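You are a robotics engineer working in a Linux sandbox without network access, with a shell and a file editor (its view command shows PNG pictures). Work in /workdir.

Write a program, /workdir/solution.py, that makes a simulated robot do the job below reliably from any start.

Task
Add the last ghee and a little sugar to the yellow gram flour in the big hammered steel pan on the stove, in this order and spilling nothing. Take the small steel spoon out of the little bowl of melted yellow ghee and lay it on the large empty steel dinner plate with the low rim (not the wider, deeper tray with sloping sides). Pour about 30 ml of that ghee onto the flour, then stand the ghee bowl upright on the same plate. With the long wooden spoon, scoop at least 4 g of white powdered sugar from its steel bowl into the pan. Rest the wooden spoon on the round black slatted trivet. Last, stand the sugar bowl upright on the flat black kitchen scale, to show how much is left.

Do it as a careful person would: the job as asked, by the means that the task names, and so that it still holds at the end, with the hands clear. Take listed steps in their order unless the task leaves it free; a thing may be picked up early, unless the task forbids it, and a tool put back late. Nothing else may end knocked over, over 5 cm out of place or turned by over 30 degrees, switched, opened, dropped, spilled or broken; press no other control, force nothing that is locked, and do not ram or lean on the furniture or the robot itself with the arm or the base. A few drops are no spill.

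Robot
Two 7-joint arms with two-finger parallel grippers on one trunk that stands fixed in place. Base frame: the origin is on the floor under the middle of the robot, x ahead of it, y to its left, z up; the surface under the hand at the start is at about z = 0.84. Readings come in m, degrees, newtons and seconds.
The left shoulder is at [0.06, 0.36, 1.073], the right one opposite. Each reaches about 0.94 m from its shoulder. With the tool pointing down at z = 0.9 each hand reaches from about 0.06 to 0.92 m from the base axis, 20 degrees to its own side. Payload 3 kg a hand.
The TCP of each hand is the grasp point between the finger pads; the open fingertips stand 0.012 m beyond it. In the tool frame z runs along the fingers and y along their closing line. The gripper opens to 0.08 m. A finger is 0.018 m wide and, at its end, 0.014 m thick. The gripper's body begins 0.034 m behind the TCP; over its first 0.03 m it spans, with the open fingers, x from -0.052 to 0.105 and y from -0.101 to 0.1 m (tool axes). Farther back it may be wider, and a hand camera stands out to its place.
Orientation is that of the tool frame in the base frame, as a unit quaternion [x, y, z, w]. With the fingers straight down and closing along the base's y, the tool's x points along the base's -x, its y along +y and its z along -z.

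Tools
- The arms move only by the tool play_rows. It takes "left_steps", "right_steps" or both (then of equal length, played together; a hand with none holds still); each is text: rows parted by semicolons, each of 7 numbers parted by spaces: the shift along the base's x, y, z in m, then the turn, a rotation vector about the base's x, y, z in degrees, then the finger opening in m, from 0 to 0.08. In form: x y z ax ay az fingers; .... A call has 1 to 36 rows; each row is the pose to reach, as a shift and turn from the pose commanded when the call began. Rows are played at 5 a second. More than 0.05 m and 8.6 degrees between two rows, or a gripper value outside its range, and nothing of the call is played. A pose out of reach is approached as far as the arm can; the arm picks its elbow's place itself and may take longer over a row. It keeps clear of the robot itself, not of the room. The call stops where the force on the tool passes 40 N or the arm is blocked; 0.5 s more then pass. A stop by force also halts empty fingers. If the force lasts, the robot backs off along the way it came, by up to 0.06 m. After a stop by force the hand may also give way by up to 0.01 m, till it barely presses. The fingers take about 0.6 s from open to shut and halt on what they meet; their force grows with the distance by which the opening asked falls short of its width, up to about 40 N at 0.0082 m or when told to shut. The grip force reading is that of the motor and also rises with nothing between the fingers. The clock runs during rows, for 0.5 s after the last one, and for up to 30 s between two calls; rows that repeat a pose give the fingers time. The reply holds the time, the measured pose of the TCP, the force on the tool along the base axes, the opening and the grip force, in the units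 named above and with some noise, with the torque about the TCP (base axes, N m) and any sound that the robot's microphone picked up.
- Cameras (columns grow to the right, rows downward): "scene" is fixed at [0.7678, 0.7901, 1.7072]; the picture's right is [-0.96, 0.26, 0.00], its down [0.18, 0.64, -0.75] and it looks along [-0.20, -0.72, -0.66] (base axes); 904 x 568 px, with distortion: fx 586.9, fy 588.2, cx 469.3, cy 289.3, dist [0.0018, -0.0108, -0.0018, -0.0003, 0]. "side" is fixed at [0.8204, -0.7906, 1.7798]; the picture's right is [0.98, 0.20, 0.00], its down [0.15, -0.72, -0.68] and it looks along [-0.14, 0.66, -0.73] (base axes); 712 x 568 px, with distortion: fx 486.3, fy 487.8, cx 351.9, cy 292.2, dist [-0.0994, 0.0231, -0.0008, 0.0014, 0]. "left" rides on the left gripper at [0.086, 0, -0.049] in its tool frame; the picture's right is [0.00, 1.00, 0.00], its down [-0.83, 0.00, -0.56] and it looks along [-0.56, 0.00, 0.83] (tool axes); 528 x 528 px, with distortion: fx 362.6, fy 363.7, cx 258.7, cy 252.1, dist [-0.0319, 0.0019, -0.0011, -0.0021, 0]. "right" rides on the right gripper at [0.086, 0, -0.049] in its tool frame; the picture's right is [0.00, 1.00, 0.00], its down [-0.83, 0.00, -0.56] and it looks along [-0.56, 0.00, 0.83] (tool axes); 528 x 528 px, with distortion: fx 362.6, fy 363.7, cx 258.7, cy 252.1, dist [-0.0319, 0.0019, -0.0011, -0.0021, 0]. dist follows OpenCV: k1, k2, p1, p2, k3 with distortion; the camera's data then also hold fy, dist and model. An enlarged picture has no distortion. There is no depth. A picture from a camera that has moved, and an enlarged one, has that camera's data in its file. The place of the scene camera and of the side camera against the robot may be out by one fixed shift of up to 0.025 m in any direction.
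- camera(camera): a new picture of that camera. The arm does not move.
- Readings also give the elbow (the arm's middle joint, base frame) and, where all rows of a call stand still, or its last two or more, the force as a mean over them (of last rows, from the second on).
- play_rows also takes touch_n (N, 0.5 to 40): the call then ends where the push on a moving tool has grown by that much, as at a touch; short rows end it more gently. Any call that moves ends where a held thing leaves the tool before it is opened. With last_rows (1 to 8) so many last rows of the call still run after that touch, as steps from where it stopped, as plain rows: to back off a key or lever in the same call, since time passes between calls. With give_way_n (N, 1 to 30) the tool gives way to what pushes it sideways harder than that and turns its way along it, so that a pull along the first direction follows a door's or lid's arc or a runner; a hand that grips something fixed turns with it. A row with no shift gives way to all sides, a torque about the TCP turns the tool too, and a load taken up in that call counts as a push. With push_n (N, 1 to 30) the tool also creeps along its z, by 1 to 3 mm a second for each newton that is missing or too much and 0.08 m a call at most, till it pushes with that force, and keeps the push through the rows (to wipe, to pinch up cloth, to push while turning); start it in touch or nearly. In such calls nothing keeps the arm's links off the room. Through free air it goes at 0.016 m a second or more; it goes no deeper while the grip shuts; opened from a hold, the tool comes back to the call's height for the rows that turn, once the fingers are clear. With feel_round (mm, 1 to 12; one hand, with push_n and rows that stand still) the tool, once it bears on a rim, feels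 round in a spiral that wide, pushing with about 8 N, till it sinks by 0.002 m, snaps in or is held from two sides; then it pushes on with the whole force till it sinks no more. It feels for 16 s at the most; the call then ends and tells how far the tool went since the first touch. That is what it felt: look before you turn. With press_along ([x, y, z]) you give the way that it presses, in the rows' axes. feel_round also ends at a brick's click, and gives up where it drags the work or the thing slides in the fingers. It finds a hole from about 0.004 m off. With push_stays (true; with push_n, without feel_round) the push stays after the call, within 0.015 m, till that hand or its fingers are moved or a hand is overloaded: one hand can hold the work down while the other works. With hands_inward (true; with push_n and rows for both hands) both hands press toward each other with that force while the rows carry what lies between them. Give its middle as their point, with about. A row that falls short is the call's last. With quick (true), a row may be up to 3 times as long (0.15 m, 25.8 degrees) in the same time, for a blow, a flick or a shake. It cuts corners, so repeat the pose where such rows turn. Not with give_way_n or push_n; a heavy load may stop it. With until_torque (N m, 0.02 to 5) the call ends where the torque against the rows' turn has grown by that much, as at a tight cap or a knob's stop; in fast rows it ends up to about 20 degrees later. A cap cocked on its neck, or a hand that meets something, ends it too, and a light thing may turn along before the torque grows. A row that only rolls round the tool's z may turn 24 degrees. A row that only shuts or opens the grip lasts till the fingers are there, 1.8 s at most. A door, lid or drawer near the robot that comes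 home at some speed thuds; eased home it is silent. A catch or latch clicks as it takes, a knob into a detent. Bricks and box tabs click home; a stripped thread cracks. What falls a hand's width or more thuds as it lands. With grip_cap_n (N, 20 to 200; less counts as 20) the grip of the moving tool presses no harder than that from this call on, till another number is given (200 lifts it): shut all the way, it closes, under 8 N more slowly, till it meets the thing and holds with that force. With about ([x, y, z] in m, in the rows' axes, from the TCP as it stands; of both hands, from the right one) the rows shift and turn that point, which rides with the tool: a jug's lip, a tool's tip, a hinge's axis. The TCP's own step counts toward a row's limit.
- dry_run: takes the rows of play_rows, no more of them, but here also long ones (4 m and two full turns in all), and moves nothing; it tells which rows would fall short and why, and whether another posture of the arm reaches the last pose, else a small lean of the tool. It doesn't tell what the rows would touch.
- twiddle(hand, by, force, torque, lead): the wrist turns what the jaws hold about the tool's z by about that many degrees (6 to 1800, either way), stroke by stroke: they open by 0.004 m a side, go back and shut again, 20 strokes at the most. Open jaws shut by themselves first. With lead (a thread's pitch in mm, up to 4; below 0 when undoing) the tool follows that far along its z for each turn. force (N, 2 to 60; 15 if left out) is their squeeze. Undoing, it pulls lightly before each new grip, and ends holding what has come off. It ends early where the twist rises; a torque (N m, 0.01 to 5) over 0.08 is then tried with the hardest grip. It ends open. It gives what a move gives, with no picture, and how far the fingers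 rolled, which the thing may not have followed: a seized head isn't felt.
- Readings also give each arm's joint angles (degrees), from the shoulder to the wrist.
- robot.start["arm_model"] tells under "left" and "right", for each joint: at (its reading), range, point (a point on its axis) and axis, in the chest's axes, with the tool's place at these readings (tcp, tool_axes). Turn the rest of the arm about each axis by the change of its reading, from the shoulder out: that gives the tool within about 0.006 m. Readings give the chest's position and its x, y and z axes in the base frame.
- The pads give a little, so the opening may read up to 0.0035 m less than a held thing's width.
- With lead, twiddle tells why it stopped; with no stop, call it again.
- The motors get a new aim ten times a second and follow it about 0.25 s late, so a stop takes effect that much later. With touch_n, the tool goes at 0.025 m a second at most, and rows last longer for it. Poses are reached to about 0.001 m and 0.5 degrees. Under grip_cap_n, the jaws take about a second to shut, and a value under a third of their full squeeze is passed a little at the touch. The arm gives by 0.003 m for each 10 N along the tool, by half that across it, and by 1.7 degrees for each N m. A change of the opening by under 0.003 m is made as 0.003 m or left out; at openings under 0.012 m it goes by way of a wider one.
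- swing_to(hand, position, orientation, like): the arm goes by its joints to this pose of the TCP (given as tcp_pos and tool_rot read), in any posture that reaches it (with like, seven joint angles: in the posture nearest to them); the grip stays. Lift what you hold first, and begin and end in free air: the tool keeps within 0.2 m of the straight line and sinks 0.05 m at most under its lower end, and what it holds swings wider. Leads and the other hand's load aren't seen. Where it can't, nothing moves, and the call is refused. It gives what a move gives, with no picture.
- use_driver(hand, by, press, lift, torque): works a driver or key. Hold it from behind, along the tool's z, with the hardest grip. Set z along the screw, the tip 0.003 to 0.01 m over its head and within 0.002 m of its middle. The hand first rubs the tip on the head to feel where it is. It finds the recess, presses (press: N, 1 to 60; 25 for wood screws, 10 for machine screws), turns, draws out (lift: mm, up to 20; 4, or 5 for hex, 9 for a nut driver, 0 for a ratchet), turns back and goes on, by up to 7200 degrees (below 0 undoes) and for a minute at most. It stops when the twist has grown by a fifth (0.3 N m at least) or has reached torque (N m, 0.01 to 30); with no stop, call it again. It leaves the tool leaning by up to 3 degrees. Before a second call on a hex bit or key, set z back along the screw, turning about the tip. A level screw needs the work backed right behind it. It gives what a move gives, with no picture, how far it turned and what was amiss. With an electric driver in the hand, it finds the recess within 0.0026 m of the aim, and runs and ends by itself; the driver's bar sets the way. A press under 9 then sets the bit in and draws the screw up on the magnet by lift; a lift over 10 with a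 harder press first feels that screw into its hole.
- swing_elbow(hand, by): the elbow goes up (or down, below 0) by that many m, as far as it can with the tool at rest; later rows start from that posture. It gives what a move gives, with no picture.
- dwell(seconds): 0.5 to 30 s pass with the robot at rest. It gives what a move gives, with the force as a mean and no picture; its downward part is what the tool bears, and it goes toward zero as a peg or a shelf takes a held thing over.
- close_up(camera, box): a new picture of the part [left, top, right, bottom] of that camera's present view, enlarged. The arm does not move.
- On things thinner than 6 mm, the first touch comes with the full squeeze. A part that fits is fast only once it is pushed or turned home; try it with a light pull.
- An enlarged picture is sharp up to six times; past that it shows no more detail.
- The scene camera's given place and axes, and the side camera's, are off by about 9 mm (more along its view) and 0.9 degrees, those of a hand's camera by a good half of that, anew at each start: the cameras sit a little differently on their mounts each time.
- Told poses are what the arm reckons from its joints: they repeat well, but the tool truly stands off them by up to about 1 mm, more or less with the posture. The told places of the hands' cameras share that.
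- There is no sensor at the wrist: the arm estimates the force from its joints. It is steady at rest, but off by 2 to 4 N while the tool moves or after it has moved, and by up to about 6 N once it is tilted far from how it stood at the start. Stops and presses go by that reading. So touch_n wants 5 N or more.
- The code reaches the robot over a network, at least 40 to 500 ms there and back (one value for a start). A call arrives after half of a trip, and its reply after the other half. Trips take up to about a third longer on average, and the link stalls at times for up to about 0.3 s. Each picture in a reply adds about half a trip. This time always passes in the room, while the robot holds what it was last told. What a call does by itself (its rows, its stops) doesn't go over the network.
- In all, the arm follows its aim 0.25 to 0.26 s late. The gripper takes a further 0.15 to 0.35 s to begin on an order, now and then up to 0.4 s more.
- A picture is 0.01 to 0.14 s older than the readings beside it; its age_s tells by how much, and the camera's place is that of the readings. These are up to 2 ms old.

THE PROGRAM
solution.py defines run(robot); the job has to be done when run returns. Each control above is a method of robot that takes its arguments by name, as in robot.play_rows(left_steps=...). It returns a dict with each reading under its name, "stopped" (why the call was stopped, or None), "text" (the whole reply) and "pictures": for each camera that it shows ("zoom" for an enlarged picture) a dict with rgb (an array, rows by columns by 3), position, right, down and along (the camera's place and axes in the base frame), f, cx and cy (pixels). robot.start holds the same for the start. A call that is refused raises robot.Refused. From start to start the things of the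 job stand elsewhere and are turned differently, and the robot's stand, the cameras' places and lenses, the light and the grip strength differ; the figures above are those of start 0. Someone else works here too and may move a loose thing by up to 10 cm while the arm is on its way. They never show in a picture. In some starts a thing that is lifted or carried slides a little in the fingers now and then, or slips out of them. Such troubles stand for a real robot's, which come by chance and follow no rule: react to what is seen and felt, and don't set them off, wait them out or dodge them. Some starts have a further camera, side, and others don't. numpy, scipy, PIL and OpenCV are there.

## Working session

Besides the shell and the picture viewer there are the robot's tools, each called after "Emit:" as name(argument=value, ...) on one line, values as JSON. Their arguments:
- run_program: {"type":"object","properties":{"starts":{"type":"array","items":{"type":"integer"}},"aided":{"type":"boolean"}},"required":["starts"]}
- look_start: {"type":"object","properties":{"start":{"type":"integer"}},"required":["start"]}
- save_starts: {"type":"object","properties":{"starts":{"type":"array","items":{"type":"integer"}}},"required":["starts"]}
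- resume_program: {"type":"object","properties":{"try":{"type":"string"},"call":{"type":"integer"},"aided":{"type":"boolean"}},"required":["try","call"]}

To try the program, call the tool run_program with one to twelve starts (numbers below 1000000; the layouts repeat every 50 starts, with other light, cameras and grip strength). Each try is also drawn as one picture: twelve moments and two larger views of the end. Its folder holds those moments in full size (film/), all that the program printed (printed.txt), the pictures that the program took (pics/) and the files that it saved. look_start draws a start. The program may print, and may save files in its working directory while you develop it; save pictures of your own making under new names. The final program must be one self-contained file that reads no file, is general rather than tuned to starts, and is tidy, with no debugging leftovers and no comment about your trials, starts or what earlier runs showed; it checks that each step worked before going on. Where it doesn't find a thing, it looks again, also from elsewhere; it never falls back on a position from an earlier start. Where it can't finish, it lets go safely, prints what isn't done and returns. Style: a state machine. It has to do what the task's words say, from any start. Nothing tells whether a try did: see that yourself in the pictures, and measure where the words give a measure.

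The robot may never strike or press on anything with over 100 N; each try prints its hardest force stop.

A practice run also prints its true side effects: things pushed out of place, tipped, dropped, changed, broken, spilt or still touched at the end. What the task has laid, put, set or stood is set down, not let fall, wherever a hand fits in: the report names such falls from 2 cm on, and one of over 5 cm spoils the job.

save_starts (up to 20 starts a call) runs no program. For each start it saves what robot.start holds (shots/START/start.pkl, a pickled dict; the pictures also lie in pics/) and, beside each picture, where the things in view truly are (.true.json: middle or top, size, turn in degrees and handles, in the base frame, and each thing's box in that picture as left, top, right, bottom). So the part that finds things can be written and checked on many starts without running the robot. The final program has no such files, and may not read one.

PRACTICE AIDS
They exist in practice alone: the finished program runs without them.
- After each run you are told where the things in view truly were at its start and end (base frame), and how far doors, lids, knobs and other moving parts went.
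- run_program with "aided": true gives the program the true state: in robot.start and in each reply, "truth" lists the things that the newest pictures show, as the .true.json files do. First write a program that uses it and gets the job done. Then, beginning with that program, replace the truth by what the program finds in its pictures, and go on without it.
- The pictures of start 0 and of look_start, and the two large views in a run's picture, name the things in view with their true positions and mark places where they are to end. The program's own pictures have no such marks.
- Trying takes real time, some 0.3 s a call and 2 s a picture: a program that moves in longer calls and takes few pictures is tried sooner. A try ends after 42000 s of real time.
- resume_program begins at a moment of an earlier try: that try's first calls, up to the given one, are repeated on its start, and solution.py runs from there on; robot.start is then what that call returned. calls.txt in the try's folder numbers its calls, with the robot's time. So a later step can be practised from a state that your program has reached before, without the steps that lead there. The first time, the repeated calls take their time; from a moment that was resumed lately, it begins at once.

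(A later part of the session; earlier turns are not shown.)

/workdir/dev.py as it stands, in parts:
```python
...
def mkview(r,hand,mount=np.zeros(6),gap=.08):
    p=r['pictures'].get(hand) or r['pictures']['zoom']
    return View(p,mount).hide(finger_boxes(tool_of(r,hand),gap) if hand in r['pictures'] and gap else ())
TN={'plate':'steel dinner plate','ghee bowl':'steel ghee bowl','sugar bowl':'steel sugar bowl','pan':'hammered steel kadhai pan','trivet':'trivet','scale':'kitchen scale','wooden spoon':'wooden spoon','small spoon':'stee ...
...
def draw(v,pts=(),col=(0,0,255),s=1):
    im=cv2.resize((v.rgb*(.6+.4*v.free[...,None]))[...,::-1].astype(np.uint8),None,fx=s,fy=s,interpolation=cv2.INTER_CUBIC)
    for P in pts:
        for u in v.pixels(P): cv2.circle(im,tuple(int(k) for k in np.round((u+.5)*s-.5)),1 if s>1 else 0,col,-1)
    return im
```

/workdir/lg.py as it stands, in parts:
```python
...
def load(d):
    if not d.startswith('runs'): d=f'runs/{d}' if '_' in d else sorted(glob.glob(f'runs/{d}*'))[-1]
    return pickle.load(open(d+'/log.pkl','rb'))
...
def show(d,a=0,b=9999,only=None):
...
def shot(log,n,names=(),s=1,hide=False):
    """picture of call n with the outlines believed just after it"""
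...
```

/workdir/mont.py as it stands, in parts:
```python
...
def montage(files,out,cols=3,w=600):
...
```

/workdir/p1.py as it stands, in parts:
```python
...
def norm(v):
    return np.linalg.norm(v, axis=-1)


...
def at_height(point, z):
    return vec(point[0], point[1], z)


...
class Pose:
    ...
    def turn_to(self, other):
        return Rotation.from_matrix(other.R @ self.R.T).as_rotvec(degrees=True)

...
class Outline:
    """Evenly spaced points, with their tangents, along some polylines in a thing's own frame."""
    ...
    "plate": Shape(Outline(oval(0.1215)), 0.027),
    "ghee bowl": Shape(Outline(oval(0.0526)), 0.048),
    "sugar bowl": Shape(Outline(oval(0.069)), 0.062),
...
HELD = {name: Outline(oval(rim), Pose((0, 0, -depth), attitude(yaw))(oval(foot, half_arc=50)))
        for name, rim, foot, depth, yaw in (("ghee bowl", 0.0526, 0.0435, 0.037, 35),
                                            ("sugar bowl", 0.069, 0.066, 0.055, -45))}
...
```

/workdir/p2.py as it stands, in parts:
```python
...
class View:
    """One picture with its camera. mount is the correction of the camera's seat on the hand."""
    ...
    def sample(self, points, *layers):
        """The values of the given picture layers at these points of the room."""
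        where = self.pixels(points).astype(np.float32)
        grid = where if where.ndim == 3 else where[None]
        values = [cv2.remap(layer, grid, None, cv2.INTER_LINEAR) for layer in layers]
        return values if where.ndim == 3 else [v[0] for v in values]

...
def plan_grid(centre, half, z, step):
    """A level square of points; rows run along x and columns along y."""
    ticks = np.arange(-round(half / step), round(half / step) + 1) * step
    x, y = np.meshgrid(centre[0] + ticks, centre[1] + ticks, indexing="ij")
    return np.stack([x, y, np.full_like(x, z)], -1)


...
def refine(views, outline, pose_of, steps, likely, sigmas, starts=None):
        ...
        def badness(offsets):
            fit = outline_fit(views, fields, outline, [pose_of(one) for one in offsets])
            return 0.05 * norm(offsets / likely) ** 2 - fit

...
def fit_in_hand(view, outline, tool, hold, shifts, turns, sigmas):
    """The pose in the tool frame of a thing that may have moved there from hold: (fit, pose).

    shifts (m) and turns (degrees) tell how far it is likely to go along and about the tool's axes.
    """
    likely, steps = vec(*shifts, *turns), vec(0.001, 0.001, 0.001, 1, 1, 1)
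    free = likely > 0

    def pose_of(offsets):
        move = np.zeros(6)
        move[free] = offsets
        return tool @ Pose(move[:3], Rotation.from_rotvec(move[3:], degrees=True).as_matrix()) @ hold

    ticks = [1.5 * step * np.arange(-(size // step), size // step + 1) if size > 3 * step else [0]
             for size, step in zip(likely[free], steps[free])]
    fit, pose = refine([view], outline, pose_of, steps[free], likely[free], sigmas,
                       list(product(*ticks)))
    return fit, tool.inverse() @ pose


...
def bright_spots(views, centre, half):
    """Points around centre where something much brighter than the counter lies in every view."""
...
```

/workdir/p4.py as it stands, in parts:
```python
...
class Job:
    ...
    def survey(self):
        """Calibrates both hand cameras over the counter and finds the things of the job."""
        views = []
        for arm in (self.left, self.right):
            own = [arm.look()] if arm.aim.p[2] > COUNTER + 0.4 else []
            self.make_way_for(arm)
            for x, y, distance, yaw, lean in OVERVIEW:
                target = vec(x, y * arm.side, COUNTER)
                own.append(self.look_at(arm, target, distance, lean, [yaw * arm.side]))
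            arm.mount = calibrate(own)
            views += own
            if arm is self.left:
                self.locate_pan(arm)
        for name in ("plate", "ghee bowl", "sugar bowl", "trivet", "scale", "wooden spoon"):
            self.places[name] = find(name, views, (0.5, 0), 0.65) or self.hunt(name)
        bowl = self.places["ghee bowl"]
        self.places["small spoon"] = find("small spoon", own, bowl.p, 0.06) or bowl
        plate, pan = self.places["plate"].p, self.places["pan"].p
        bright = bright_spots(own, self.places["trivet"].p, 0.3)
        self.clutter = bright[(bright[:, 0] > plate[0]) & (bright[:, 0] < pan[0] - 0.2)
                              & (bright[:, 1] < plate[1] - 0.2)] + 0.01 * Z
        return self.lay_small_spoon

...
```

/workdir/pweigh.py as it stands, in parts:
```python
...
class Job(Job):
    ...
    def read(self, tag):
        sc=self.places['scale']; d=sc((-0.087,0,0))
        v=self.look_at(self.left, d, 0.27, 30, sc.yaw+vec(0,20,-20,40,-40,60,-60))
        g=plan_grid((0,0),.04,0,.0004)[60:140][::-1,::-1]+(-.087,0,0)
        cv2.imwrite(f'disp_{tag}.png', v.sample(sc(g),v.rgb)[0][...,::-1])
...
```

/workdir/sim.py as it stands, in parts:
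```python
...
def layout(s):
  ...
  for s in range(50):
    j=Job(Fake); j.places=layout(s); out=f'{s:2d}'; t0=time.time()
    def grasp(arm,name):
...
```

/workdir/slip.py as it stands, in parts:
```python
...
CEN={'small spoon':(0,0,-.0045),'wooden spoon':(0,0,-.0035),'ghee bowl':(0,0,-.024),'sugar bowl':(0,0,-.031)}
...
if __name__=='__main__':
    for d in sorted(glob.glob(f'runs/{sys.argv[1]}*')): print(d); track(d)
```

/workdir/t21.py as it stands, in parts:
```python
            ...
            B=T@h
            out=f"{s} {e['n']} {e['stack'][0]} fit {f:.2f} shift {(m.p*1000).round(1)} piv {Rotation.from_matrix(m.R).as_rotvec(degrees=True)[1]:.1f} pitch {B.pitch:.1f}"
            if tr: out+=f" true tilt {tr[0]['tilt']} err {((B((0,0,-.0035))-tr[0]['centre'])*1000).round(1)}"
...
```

View /workdir/tmp/m.jpg

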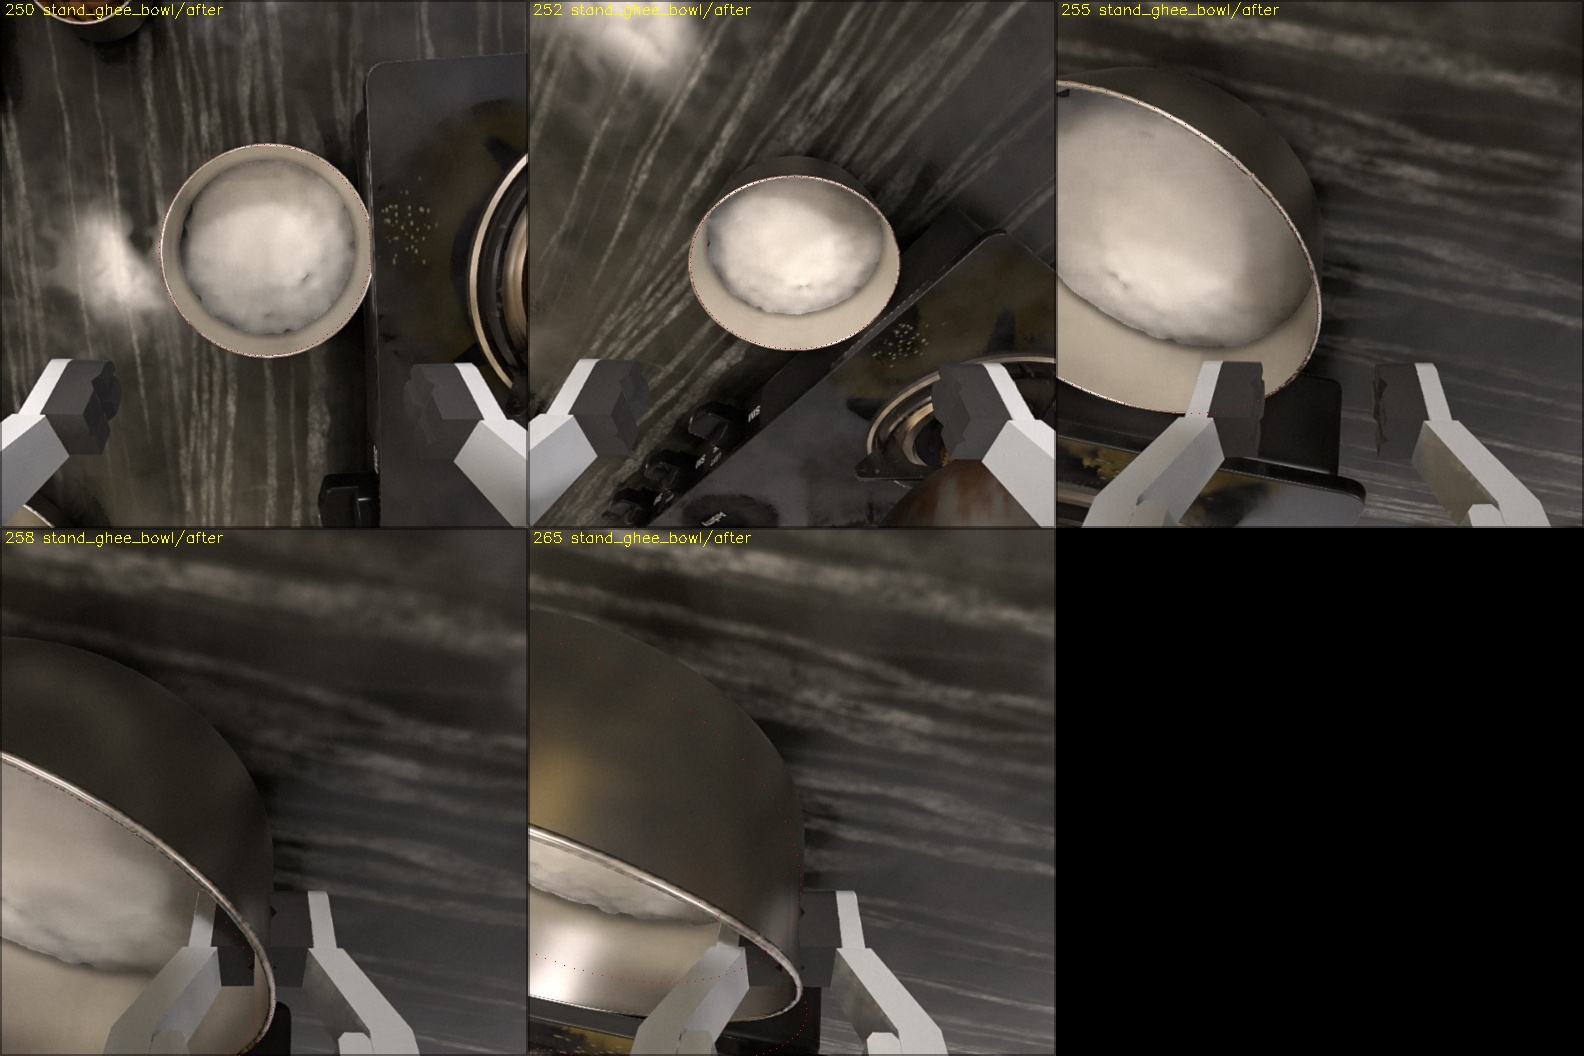

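```bash
cd /workdir; python3 - <<'E'
import sys; sys.argv=['x']
from sim import *
out=[]
for s in range(50):
    P=layout(s); b=P['sugar bowl'].p-P['pan'].p; t=P['trivet'].p-P['pan'].p
    out.append(f"{s}:{b[0]*1e3:.0f},{b[1]*1e3:.0f}")
print(' '.join(out))
E
ls runs/015_start7/pics | sed -n '1,3p'; ls runs/015_start7/film
```

```text
0:-365,53 1:-241,93 2:-282,29 3:-243,67 4:-271,38 5:-227,62 6:-284,54 7:-224,28 8:-354,16 9:-288,72 10:-251,38 11:-278,52 12:-281,77 13:-250,43 14:-382,36 15:-292,70 16:-327,88 17:-351,35 18:-277,50 19:-354,51 20:-310,88 21:-294,83 22:-295,77 23:-280,16 24:-233,78 25:-268,86 26:-280,19 27:-281,27 28:-321,29 29:-308,82 30:-271,73 31:-288,32 32:-261,23 33:-226,74 34:-294,53 35:-263,69 36:-246,80 37:-282,79 38:-251,92 39:-264,75 40:-262,67 41:-225,23 42:-259,20 43:-237,64 44:-355,35 45:-259,72 46:-316,44 47:-318,35 48:-261,45 49:-345,36
000_left.json
000_left.png
000_right.json
00_0s.png
01_488s.png
02_616s.png
03_663s.png
04_705s.png
05_745s.png
06_782s.png
07_807s.png
08_840s.png
09_868s.png
10_873s.png
11_884s.png
```

```bash
cd /workdir
python3 - <<'E'
from lg import *
log=load('015_start17')
es=[e for e in log if 'call' in e and 'rest_wooden_spoon' in e['stack']][:16]
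a,b=es[0]['n'],es[-1]['n']
show('015_start17',a,b)
for e in es[:16]:
    A=e['arms']['right']; T=P(A['aim']); S=T@P(A['hold'])
    print(e['n'],T.p.round(3),'spoon yaw %.0f pitch %.0f'%(S.yaw,S.pitch),'tool tilt %.0f'%(180-T.tilt), e['reply'].get('right_elbow'))
print(P(es[-1]['places']['trivet']).p)
for d in ('015_start32',):
  for e in load(d):
    if 'call' in e and e['reply'].get('stopped') and 'limit' in e['reply']['stopped']: print(d,e['n'],e['stack'],e['reply']['left_tcp_pos'],e['reply']['right_tcp_pos'],e['reply']['stopped'][:80])
E
```

```text
580 play_rows make_way_for/park/travel [('left_steps', 13)] t=1085.6 p=[0.4199, 0.5811, 1.1927] F=[-0.3, -2.3, 1.3] gap=0.0801 j=[10, -31, -33, 126, -16, 81, -17]
582 swing_elbow place/make_way_for/park [('hand', 'left'), ('by', 0.3)] t=1087.1 p=[0.5958, -0.0105, 1.1488] F=[3.2, 2.0, -0.8] gap=0.0224 j=[-5, 1, 39, 114, -1, 39, 1]
583 play_rows locate_support/look_past_load/travel [('right_steps', 3)] t=1088.9 p=[0.5956, -0.0106, 1.1793] F=[2.4, -0.6, -1.2] gap=0.0224 j=[-5, 0, 38, 111, 0, 43, 0]
585 play_rows locate_support/look_past_load/travel [('right_steps', 34)] t=1096.7 p=[0.5985, -0.4832, 1.18] F=[-0.2, 0.8, -3.0] gap=0.0224 j=[-22, 2, 1, 101, 23, 85, -110]
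587 play_rows locate_support/look_past_load/travel [('right_steps', 6)] t=1099.0 p=[0.5991, -0.4824, 1.1062] F=[-0.1, 1.1, -2.4] gap=0.0224 j=[-21, 3, 1, 110, 24, 75, -113]
589 camera place/locate_support/look_past_load [('camera', 'right')]
   D 589 ['trivet', 1.23, 0.43]
590 play_rows place/hover/travel [('right_steps', 9)] t=1102.9 p=[0.5809, -0.5151, 0.9996] F=[1.1, 0.5, -2.8] gap=0.0224 j=[-23, 8, 0, 119, 26, 64, -122]
592 play_rows place/hover/travel [('right_steps', 2)] t=1104.3 p=[0.5812, -0.5149, 0.9818] F=[2.1, 0.6, -3.1] gap=0.0224 j=[-23, 10, 0, 120, 26, 61, -123]
594 camera rest_wooden_spoon/place [('camera', 'right')]
   D 594 ['still', 'trivet', 0.843]
595 play_rows rest_wooden_spoon/place/set_down [('right_steps', 12)] t=1107.7 p=[0.586, -0.5203, 0.9507] F=[0.3, -1.6, 3.2] gap=0.0224 j=[-20, 10, -1, 124, 21, 49, -118] STOP stopped in row 9 (right hand): the force on the tool passed its limit at 52 N (the reading
597 play_rows back_off [('right_steps', 6)] t=1109.9 p=[0.5848, -0.5191, 1.0304] F=[-0.1, -1.1, -0.4] gap=0.0224 j=[-20, 4, -2, 120, 19, 60, -115]
599 play_rows locate_support/look_past_load/travel [('right_steps', 7)] t=1112.8 p=[0.6001, -0.4747, 1.1101] F=[1.6, 1.1, -0.7] gap=0.0224 j=[-19, 3, 0, 110, 24, 75, -113]
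601 camera place/locate_support/look_past_load [('camera', 'right')]
   D 601 ['trivet', 1.25, 0.45]
602 play_rows place/hover/travel [('right_steps', 9)] t=1116.7 p=[0.5811, -0.5135, 0.9996] F=[0.1, 0.1, -3.3] gap=0.0224 j=[-21, 8, -2, 119, 26, 64, -122]
604 play_rows place/hover/travel [('right_steps', 2)] t=1118.2 p=[0.581, -0.5139, 0.9812] F=[1.1, 0.1, -4.1] gap=0.0224 j=[-21, 10, -2, 120, 26, 61, -123]
606 camera rest_wooden_spoon/place [('camera', 'right')]
   D 606 ['still', 'trivet', 0.851]
607 play_rows rest_wooden_spoon/place/set_down [('right_steps', 12)] t=1121.5 p=[0.5857, -0.5179, 0.9511] F=[1.0, 0.3, 4.4] gap=0.0224 j=[-18, 10, -3, 124, 22, 50, -119] STOP stopped in row 8 (right hand): the force on the tool passed its limit at 51 N (the reading
580 [ 0.597 -0.01   1.149] spoon yaw 33 pitch -2 tool tilt 25 [0.1371, -0.3151, 1.387]
582 [ 0.597 -0.01   1.149] spoon yaw 33 pitch -2 tool tilt 25 [0.1371, -0.3151, 1.387]
583 [ 0.597 -0.01   1.149] spoon yaw 33 pitch -2 tool tilt 25 [0.129, -0.3151, 1.389]
585 [ 0.597 -0.01   1.18 ] spoon yaw 33 pitch -2 tool tilt 25 [0.1448, -0.3932, 1.3869]
587 [ 0.599 -0.482  1.18 ] spoon yaw 85 pitch -1 tool tilt 24 [0.1531, -0.3951, 1.384]
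589 [ 0.599 -0.482  1.107] spoon yaw 85 pitch -1 tool tilt 24 None
590 [ 0.599 -0.482  1.107] spoon yaw 85 pitch -1 tool tilt 24 [0.177, -0.4099, 1.374]
592 [ 0.582 -0.515  1.   ] spoon yaw 85 pitch -1 tool tilt 24 [0.1837, -0.413, 1.3711]
594 [ 0.582 -0.515  0.982] spoon yaw 85 pitch -1 tool tilt 24 None
595 [ 0.582 -0.515  0.982] spoon yaw 85 pitch -1 tool tilt 24 [0.1901, -0.4079, 1.369]
599 [ 0.586 -0.52   1.031] spoon yaw 83 pitch 6 tool tilt 16 [0.151, -0.392, 1.3848]
601 [ 0.6   -0.476  1.11 ] spoon yaw 85 pitch -1 tool tilt 23 None
602 [ 0.6   -0.476  1.11 ] spoon yaw 85 pitch -1 tool tilt 23 [0.1772, -0.4078, 1.374]
604 [ 0.582 -0.515  1.   ] spoon yaw 85 pitch -1 tool tilt 23 [0.184, -0.4111, 1.3709]
606 [ 0.582 -0.515  0.982] spoon yaw 85 pitch -1 tool tilt 23 None
607 [ 0.582 -0.515  0.982] spoon yaw 85 pitch -1 tool tilt 23 [0.1899, -0.406, 1.3689]
[ 0.6132 -0.3305  0.858 ]
015_start32 47 ['lay_small_spoon', 'place', 'set_down'] [0.4201, 0.5805, 1.193] [0.3764, -0.2127, 0.8561] stopped in row 29 (right hand): the force on the tool passed its limit at 43 N (
015_start32 397 ['stand_ghee_bowl', 'after', 'weigh', 'set_down'] [0.4006, 0.2494, 0.9509] [0.4205, -0.5796, 1.1929] stopped in row 2 (left hand): the force on the tool passed its limit at 41 N (th
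```

```bash
cd /workdir
cat > t22.py <<'E'
from lg import *
def survey_views(log):
    es=[e for e in log if e.get('call')=='camera' and e['stack'][0]=='survey']
    last=[e for e in log if 'call' in e and e['stack'] and e['stack'][0]!='survey'][0]
    return [(e['kw']['camera'],mkview(e['reply'],e['kw']['camera'],last['arms'][e['kw']['camera']]['mount'])) for e in es],{k:P(v) for k,v in last['places'].items()}
if __name__=='__main__':
    for d in sorted(glob.glob('runs/015*')):
        print(d,[round(e['debug'][2],4) for e in load(d) if 'debug' in e and e['debug'][0]=='down'])
    ims=[]
    for d in ('015_start17','015_start24'):
        vs,pl=survey_views(load(d))
        ims+=[draw(v) for h,v in vs if h=='right']
        log=load(d); e=[e for e in log if e.get('call')=='camera' and 'look_past_load' in e['stack'] and 'rest_wooden_spoon' in e['stack']][0]
        ims.append(shot(log,e['n']))
    montage(ims,'tmp/m.jpg',4,450)
E
python3 t22.py
```

```text
runs/015_start14 [np.float64(0.0004), np.float64(-0.0002), np.float64(-0.0014), np.float64(-0.001), np.float64(-0.001), np.float64(0.0009), np.float64(-0.0016), np.float64(-0.0001), np.float64(-0.0001), np.float64(0.0), np.float64(-0.03), np.float64(-0.03), np.float64(-0.001)]
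runs/015_start17 [np.float64(0.0003), np.float64(0.0004), np.float64(0.0008), np.float64(0.0006), np.float64(0.0003), np.float64(0.0019), np.float64(0.0004), np.float64(0.0009), np.float64(0.0045), np.float64(-0.0), np.float64(0.024), np.float64(-0.0016), np.float64(-0.0016), np.float64(-0.0012), np.float64(-0.001)]
runs/015_start24 [np.float64(-0.0001), np.float64(0.0002), np.float64(-0.0), np.float64(0.0007), np.float64(0.0001), np.float64(-0.0003), np.float64(0.0001), np.float64(0.0069), np.float64(0.0067), np.float64(-0.001), np.float64(0.0101)]
runs/015_start32 [np.float64(-0.0001), np.float64(-0.0021), np.float64(-0.001), np.float64(-0.001), np.float64(-0.0014), np.float64(0.0002), np.float64(-0.0017), np.float64(0.0005), np.float64(-0.0002), np.float64(-0.0019), np.float64(-0.03), np.float64(-0.03), np.float64(-0.03), np.float64(-0.03), np.float64(-0.03), np.float64(-0.03), np.float64(-0.03), np.float64(-0.03), np.float64(-0.001)]
runs/015_start33 [np.float64(0.0003), np.float64(-0.0005), np.float64(-0.0009), np.float64(0.0003), np.float64(-0.0005), np.float64(0.0009), np.float64(-0.0005), np.float64(-0.0005), np.float64(-0.001), np.float64(0.0064), np.float64(-0.0016)]
runs/015_start40 [np.float64(0.0001), np.float64(0.0), np.float64(-0.0003), np.float64(0.0008), np.float64(0.0008), np.float64(0.0017), np.float64(-0.0003), np.float64(0.0012), np.float64(0.0001), np.float64(0.0004), np.float64(0.0279), np.float64(0.0279), np.float64(0.0278), np.float64(0.0277), np.float64(-0.03), np.float64(-0.03), np.float64(-0.03), np.float64(-0.03), np.float64(-0.03), np.float64(-0.03), np.float64(-0.03), np.float64(-0.03), np.float64(-0.001)]
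runs/015_start5 [np.float64(0.0004), np.float64(0.0002), np.float64(-0.0012), np.float64(-0.0017), np.float64(-0.0016), np.float64(0.0009), np.float64(-0.0001), np.float64(-0.0002), np.float64(-0.001), np.float64(-0.0009), np.float64(0.0311), np.float64(-0.03), np.float64(-0.03), np.float64(-0.03), np.float64(-0.03), np.float64(-0.03), np.float64(-0.03), np.float64(-0.03), np.float64(-0.03), np.float64(-0.001)]
runs/015_start7 [np.float64(0.0001), np.float64(0.0002), np.float64(-0.0016), np.float64(-0.0003), np.float64(-0.0011), np.float64(0.0005), np.float64(0.028), np.float64(0.0286), np.float64(0.0278), np.float64(0.027), np.float64(-0.03), np.float64(-0.03), np.float64(-0.001)]
```

View /workdir/tmp/m.jpg

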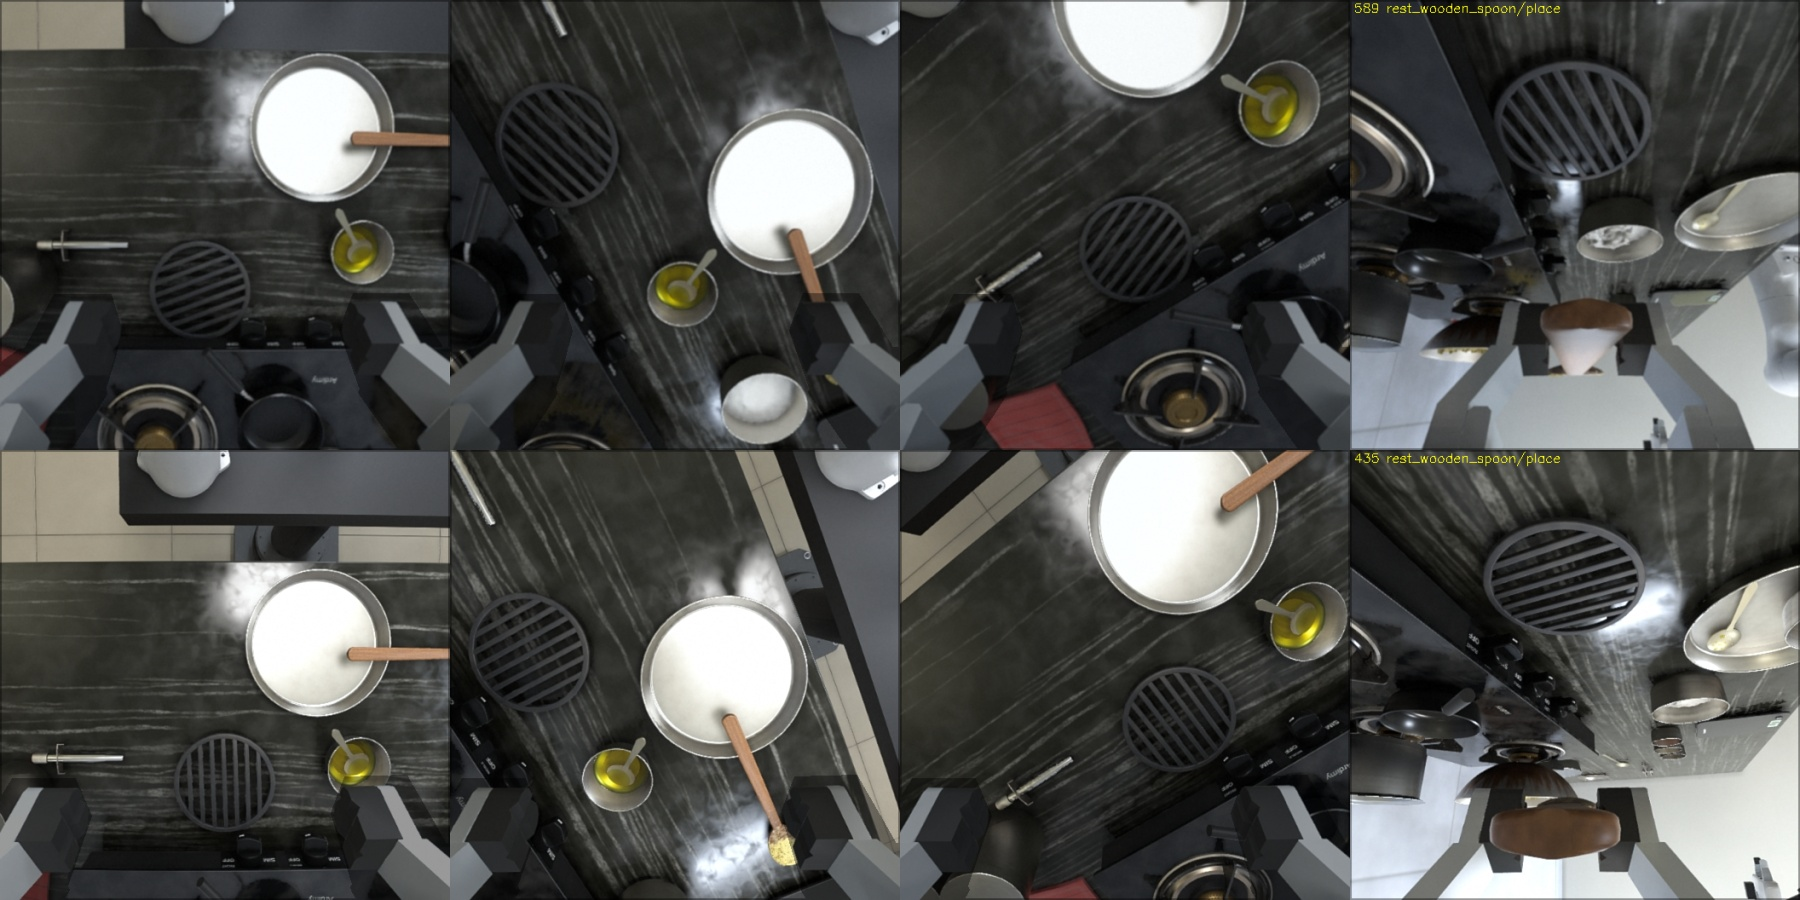

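```bash
cd /workdir; python3 - <<'E'
def sub(f,a,b,cnt=1):
    s=open(f).read(); assert s.count(a)>=1,(f,a); open(f,'w').write(s.replace(a,b,cnt))
sub('p4.py','''        self.clutter = bright[(bright[:, 0] > plate[0]) & (bright[:, 0] < pan[0] - 0.2)
                              & (bright[:, 1] < plate[1] - 0.2)] + 0.01 * Z
''','''        x, y, _ = bright.T
        beside_trivet = (x > plate[0]) & (x < pan[0] - 0.2) & (y < plate[1] - 0.2)
        self.clutter = bright[beside_trivet] + 0.13 * Z  # of unknown height, so taken to be tall
''')
sub('p4.py','bright_spots(own, self.places["trivet"].p, 0.3)','bright_spots(own, self.places["trivet"].p, 0.36)')
sub('sim.py',"j.places=layout(s);","j.places=layout(s); j.clutter=Outline([(-.32,-.61,.98),(-.32,-.78,.98)],[(-.345,-.73,.98),(-.295,-.73,.98)],spacing=.005).points+at_height(j.places['pan'].p,0);")
E
python3 sim.py | sed 's/|sm.*|wo//; s/|su.*//' | paste - - | cut -c1-170
cat > t23.py <<'E'
from t22 import *
ims=[]
for d in sorted(glob.glob('runs/01[345]*')):
    vs,pl=survey_views(load(d)); own=[v for h,v in vs if h=='right']
    b=bright_spots(own,pl['trivet'].p,.36); x,y,_=b.T; plate,pan=pl['plate'].p,pl['pan'].p
    c=b[(x>plate[0])&(x<pan[0]-.2)&(y<plate[1]-.2)]-at_height(pan,0)
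    li=(abs(c[:,0]+.32)<.035)&(c[:,1]<-.6)&(c[:,1]>-.8)
    print(d[5:],len(own),len(c),li.sum(),c[li][:,1].max().round(3) if li.any() else None,'other',np.unique((c[~li][:,:2]*33).round()/33,axis=0).round(2).tolist()[:8])
E
python3 t23.py
```

```text
 0  g0/17 l-20 sc0 p0,0/40 [-8 -18]y65 c139 	 1  g0/17 l-20 sc0 p0.1,0/28 [ 7 -24]y70 c96 
 2  g0/17 l-20 sc0 p0.1,0.1/20 [-22 12]y-65 c100 	 3  g0/17 l-20 sc0 p0.1,0.1/17 [-8 18]y-65 c87 
 4  g0/17 l-20 sc0 p0,0/26 [-5 -19]y75 c95 	 5  g0/17 l-20 sc0 p0,0/40 [-2 -20]y85 c106 
 6  g0.8/12 l-10 sc0 p0.1,0/40 [-8 -18]y65 c174 	 7  g0.2/17 l-20 sc0 p0,0/40 [-13 -15]y50 c68 
 8  g0/17 l-20 sc0 p0.4,0.4/21 [-8 18]y-65 c108 	 9  g0.1/12 l-10 sc0 p0.1,0.1/15 [3 25]y-60 c121 
10  g0.1/12 l-10 sc0 p0.2,0/21 [-18 -30]y60 c48 	11  g0/17 l-20 sc0 p0,0/40 [-8 -18]y65 c112 
12  g0/17 l-20 sc0 p0.5,0/21 [-12 -51]y60 c48 	13  g0/17 l-20 sc0 p0,0/25 [ 8 -18]y115 c46 
14  g0/17 l-20 sc0 p0.1,0/25 [ 9 -37]y80 c64 	15  g0.2/17 l-20 sc0 p0.1,0.1/20 [-8 18]y-65 c99 
16  g0/17 l-20 sc0 p0.1,0.1/22 [-8 18]y-65 c103 	17  g0/17 l-20 sc0 p0,0/17 [-53 24]y-55 c83 
18  g0.1/12 l-10 sc0 p0.2,0/21 [-18 -30]y60 c48 	19  g0/17 l-20 sc0 p0,0/25 [-7 -19]y70 c119 
20  g0/17 l-20 sc0 p0,0/40 [-8 -18]y65 c130 	21  g0/17 l-20 sc0 p0,0/18 [-24  8]y-55 c71 
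22  g0/17 l-20 sc0 p0,0/35 [-11 -16]y55 c57 	23  g0/17 l-20 sc0 p0.2,0.2/21 [-22 12]y-65 c99 
24  g0/17 l-20 sc1.6 p0.2,0.2/19 [-8 18]y-65 c95 	25  g0/17 l-20 sc0 p0.3,0.3/18 [-8 18]y-65 c115 
26  g0/17 l-20 sc0 p0.1,0/31 [20 -42]y75 c132 	27  g0/17 l-20 sc0 p0.1,0/19 [-3 -20]y80 c65 
28  g0.2/17 l-20 sc0 p0,0/40 [-13 -15]y50 c127 	29  g0/17 l-20 sc0 p0.5,0.5/15 [-22 12]y-65 c123 
30  g0.2/17 l-20 sc0 p0,0/17 [-8 18]y-65 c87 	31  g0/17 l-20 sc0 p0,0/27 [-55 -19]y50 c52 
32  g0.8/12 l-10 sc0 p0.1,0/29 [-11 -16]y55 c52 	33  g0/17 l-20 sc0 p0.1,0.1/20 [-36  5]y-65 c107 
34  g0/17 l-20 sc0 p0,0/34 [ 5 -19]y105 c54 	35  g0/17 l-20 sc0 p0,0/35 [-11 -16]y55 c57 
36  g0/17 l-20 sc0.8 p0.1,0/40 [-8 -18]y65 c96 	37  g0.1/12 l-10 sc0 p0,0/20 [13 -15]y130 c51 
38  g0/17 l-20 sc0 p0.1,0/18 [-45 -8]y50 c48 	39  g0/17 l-20 sc0 p0,0/31 [-2 -20]y85 c74 
40  g0/17 l-20 sc0 p0.3,0.3/17 [-22 12]y-65 c113 	41  g0/17 l-20 sc0 p0,0/36 [-7 -19]y70 c129 
42  g0/17 l-20 sc0 p0,0/39 [-7 -19]y70 c135 	43  g0/17 l-20 sc0 p0,0/14 [1 25]y-55 c91 
44  g0.2/17 l-20 sc0 p0,0/25 [ 3 -25]y60 c129 	45  g0.8/12 l-10 sc0 p0.1,0/29 [-11 -16]y55 c52 
46  g0/17 l-20 sc0 p0,0/40 [-14 -14]y45 c80 	47  g0/17 l-20 sc0 p0.2,0.2/19 [-8 18]y-65 c104 
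48  g0.1/12 l-10 sc0 p0.1,0.1/22 [-8 18]y-65 c102 	49  g0/17 l-20 sc0 p0,0/22 [ 2 -38]y70 c127 
013_start1 3 55 55 -0.612 other []
013_start2 3 79 79 -0.61 other []
013_start3 3 92 92 -0.615 other []
013_start4 3 36 36 -0.613 other []
013_start5 3 59 48 -0.615 other [[-0.24, -0.85], [-0.24, -0.82], [-0.21, -0.82]]
013_start6 3 40 40 -0.614 other []
013_start7 3 45 45 -0.62 other []
013_start8 3 66 66 -0.614 other []
014_start1 3 59 58 -0.612 other [[-0.21, -0.88]]
014_start10 3 63 63 -0.613 other []
014_start11 3 82 77 -0.615 other [[-0.21, -0.91], [-0.21, -0.88]]
014_start12 3 58 58 -0.612 other []
014_start6 3 35 35 -0.614 other []
014_start9 3 72 72 -0.613 other []
015_start14 3 62 62 -0.613 other []
015_start17 3 120 77 -0.613 other [[-0.24, -0.85], [-0.24, -0.82], [-0.21, -0.85], [-0.21, -0.82]]
015_start24 3 59 59 -0.614 other []
015_start32 3 45 45 -0.613 other []
015_start33 3 63 63 -0.613 other []
015_start40 3 75 75 -0.613 other []
015_start5 3 58 49 -0.615 other [[-0.24, -0.85], [-0.21, -0.82]]
015_start7 3 52 52 -0.615 other []
```

View /workdir/start0/pics/000_side.png

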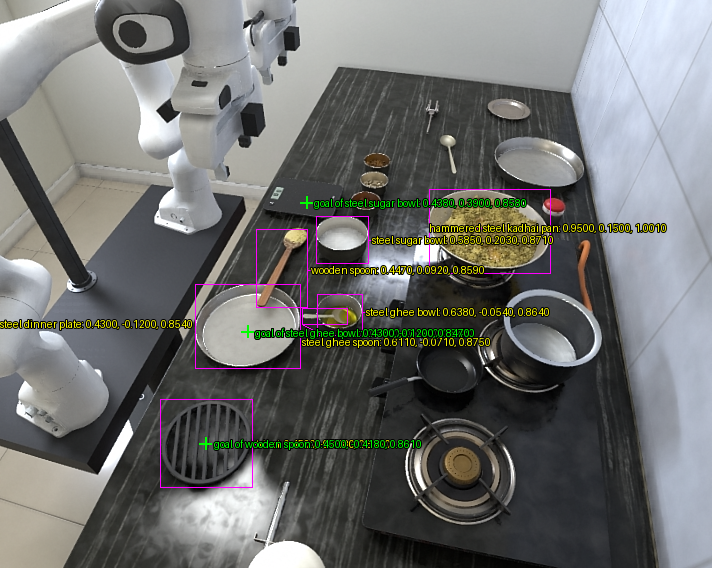

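```bash
cd /workdir; python3 - <<'E'
def sub(f,a,b,cnt=1):
    s=open(f).read(); assert s.count(a)>=1,(f,a); open(f,'w').write(s.replace(a,b,cnt))
sub('p2.py','return 0.05 * norm(offsets / likely) ** 2 - fit','return 0.07 * np.log1p((offsets / likely) ** 2).sum(axis=1) - fit')
sub('p2.py','''    ticks = [1.5 * step * np.arange(-(size // step), size // step + 1) if size > 3 * step else [0]
             for size, step in zip(likely[free], steps[free])]''','''    ticks = [np.linspace(-7, 7, 37) * size if size > 3 * step else [0]
             for size, step in zip(likely[free], steps[free])]''')
sub('p2.py','''    shifts (m) and turns (degrees) tell how far it is likely to go along and about the tool's axes.
''','''    shifts (m) and turns (degrees) tell how far it is likely to go along and about the tool's axes.
    Where that is over 3 mm or 3 degrees, seven times as far is searched.
''')
E
cat > t24.py <<'E'
from lg import *
from slip import CEN
def desc(a,b):
    return f"{((b.p-a.p)*1000).round().astype(int)}{a.turn_to(b).round().astype(int)[:2]}".replace('[ ','[').replace('  ',' ')
for d in sorted(glob.glob('runs/01[45]*')):
    es=[e for e in load(d) if 'call' in e]; hold=None; out=''; n=bad=0; t0=time.time()
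    for k,e in enumerate(es):
        a=e['arms']['left']
        if a['load'] not in HELD or a['gap']>.02: hold=None; continue
        if e['call']!='camera' or e['kw']['camera']!='left': continue
        v=View(e['reply']['pictures']['left'],a['mount']); T=P(a['aim']); name=a['load']
        if hold is None:
            f,hold=fit_in_hand(v,HELD[name],T,P(a['hold']),(.003,.002,.0015),(0,0,0),(5,3)); continue
        if (T@hold).tilt>15: continue
        f,h=fit_in_hand(v,HELD[name],T,hold,(.0015,.0005,.004),(2,5,0),(5,3))
        tr=[t for p in es[k-2:k] for t in p.get('truth',[]) if t['name']==TN[name]]
        slid=norm(h.p-hold.p)>.005 or norm(hold.turn_to(h))>3.5
        if tr:
            t=tr[-1]; e0=norm((T@hold)(CEN[name])-t['centre'])*1000; e1=norm((T@h)(CEN[name])-t['centre'])*1000; n+=1
            if slid or e0>6 or abs((T@hold).tilt-t['tilt'])>3:
                out+=f"\n   {e['n']} {name[:2]} f{f:.2f} {desc(hold,h)} slid={slid} err {e0:.0f}->{e1:.0f} tilt {(T@hold).tilt:.0f}->{(T@h).tilt:.0f} true {t['tilt']}"
        if slid and f>.5: hold=h
    print(d[5:],n,f'{(time.time()-t0)/max(n,1):.2f}s',out)
E
python3 t24.py
```

```text
014_start1 7 0.14s 
014_start10 7 0.13s 
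   210 su f1.06 [0 0 -5][4 -3] slid=True err 3->4 tilt 0->5 true 1
   211 su f1.08 [0 0 0][0 0] slid=False err 4->4 tilt 5->5 true 1
   218 su f1.15 [0 0 -3][0 -1] slid=False err 5->7 tilt 5->5 true 1
014_start11 7 0.12s 
014_start12 7 0.13s 
   233 su f1.25 [-1 -2 -3][4 -1] slid=True err 4->3 tilt 4->6 true 4
014_start6 7 0.13s 
014_start9 7 0.13s 
015_start14 14 0.14s 
015_start17 16 0.14s 
015_start24 15 0.14s 
   263 su f1.30 [-1 0 4][-1 6] slid=True err 5->4 tilt 0->6 true 8
   295 su f0.90 [-2 0 -4][3 -2] slid=True err 4->2 tilt 0->4 true 0
   361 su f0.96 [0 0 4][-1 8] slid=True err 4->5 tilt 0->8 true 8
015_start32 14 0.14s 
015_start33 15 0.14s 
   269 su f0.95 [0 0 4][-2 8] slid=True err 6->2 tilt 0->8 true 9
   418 su f0.97 [-1 0 6][-4 8] slid=True err 10->4 tilt 0->9 true 9
015_start40 14 0.14s 
   390 su f0.79 [0 0 0][0 0] slid=False err 10->10 tilt 0->0 true 1
015_start5 14 0.14s 
   297 gh f1.10 [1 0 12][0 0] slid=True err 12->2 tilt 0->0 true 2
   394 su f0.28 [0 0 0][0 -1] slid=False err 12->12 tilt 0->1 true 9
015_start7 10 0.13s 
   265 su f0.97 [-1 0 2][0 13] slid=True err 5->3 tilt 0->12 true 13
```

```bash
cd /workdir; cat > wg.py <<'E'
from lg import *
import os
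ims=[]
for d in sorted(glob.glob(f'runs/{sys.argv[1]}*')):
    if not os.path.exists(d+'/disp_g0.png'): continue
    D=[e['debug'] for e in load(d) if 'debug' in e]
    print(d[5:],' '.join(f"{x[0]}={np.round(x[1:],2 if x[0]=='cover' else 1).tolist()}" for x in D if x[0][:2] in('g0','g1','ga','co')), [l.strip()[13:16] for l in open(d+'/printed.txt') if 'covers' in l])
    for t in ('g0','g1','s0','s1'):
        im=cv2.imread(f'{d}/disp_{t}.png') if os.path.exists(f'{d}/disp_{t}.png') else np.zeros((80,201,3),np.uint8)
        cv2.putText(im,f'{d[14:]} {t}',(0,10),0,.35,(0,255,255),1); ims.append(im)
montage(ims,'tmp/m.jpg',4,220)
E
python3 wg.py 015
```

```text
015_start24 g0_before=[64.3] g0_scale=[60.1] gauge0=[61.3] gauge1=[63.7, 44.0, 50.4] g1_before=[40.0] g1_scale=[41.0] cover=[0.26] ['7 s']
015_start33 g0_before=[60.7] g0_scale=[62.5] gauge0=[58.3] gauge1=[60.7, 37.3, 51.7] g1_before=[35.0] g1_scale=[37.3] cover=[0.25] ['11 ']
015_start7 g0_before=[62.5] g0_scale=[63.1] gauge0=[62.5] gauge1=[62.5, 39.1, 50.9] g1_before=[34.6] g1_scale=[36.9] []
```

View /workdir/tmp/m.jpg

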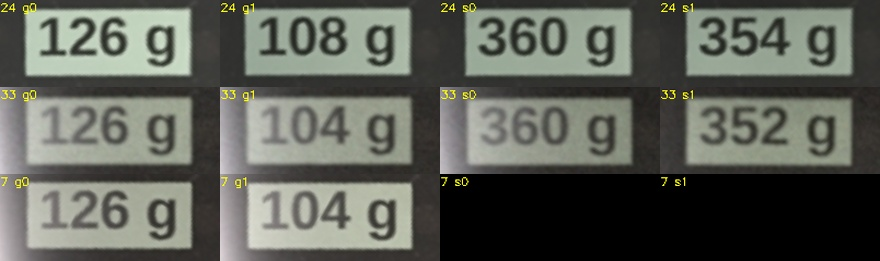

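```bash
cd /workdir
cat > t25.py <<'E'
from lg import *
ims=[]
for s in (17,32,40,14,5):
    log=load(f'015_start{s}'); es=[e for e in log if 'call' in e]; D=[e['debug'] for e in log if 'debug' in e]
    print(s,' '.join(f"{x[0]}={np.round(x[1:],1).tolist()}" for x in D if x[0][:2] in('g0','g1','ga')))
    row=[]
    for k,e in enumerate(es):
        if e['call']=='camera' and e['kw']['camera']=='left' and 'locate' in e['stack'] and 'ghee bowl' in e['places'] and not e['arms']['left']['load']:
            sc=P(e['places']['scale'])
            if norm((P(e['places']['ghee bowl']).p-sc.p)[:2])<.05 and 'sugar' not in str(e['stack']):
                v=mkview(e['reply'],'left',e['arms']['left']['mount']); g=plan_grid((0,0),.04,0,.0004)[60:140][::-1,::-1]+(-.087,0,0)
                im=v.sample(sc(g),v.rgb)[0][...,::-1].astype(np.uint8).copy(); cv2.putText(im,f"{s} {e['n']}",(0,10),0,.35,(0,255,255),1); row.append(im)
    row=row[:2]+row[-6:]
    ims+=row+[np.zeros((80,201,3),np.uint8)]*(8-len(row))
montage(ims,'tmp/m.jpg',8,200)
E
python3 t25.py
```

```text
17 g0_before=[51.5] g0_before=[51.0] g0_before=[51.0] g0_before=[51.5] gauge0=[51.0] gauge1=[52.0, 22.2, 56.0] g1_before=[19.1] g1_before=[20.1] g1_before=[20.1] g1_before=[19.6]
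32 g0_before=[57.7] g0_before=[59.5] g0_before=[60.1] g0_before=[60.1] gauge0=[57.1] gauge1=[59.5, 33.2, 52.2] g1_before=[23.7] g1_before=[26.9] g1_before=[26.9] g1_before=[26.3]
40 g0_before=[52.5] g0_before=[51.5] g0_before=[53.0] g0_before=[52.5] gauge0=[54.7] gauge1=[53.0, 24.8, 55.5] g1_before=[23.7] g1_before=[25.3] g1_before=[22.2] g1_before=[23.2]
14 g0_before=[57.1] g0_before=[51.0] g0_before=[51.0] g0_before=[51.5] gauge0=[53.0] gauge1=[51.0, 22.7, 56.6] g1_before=[18.5] g1_before=[20.1] g1_before=[20.1] g1_before=[20.1]
5 g0_before=[57.1] g0_before=[54.7] g0_before=[55.3] g0_before=[53.5] gauge0=[57.1] gauge1=[57.1, 31.0, 53.4] g1_before=[29.5] g1_before=[25.8] g1_before=[25.8] g1_before=[25.3]
```

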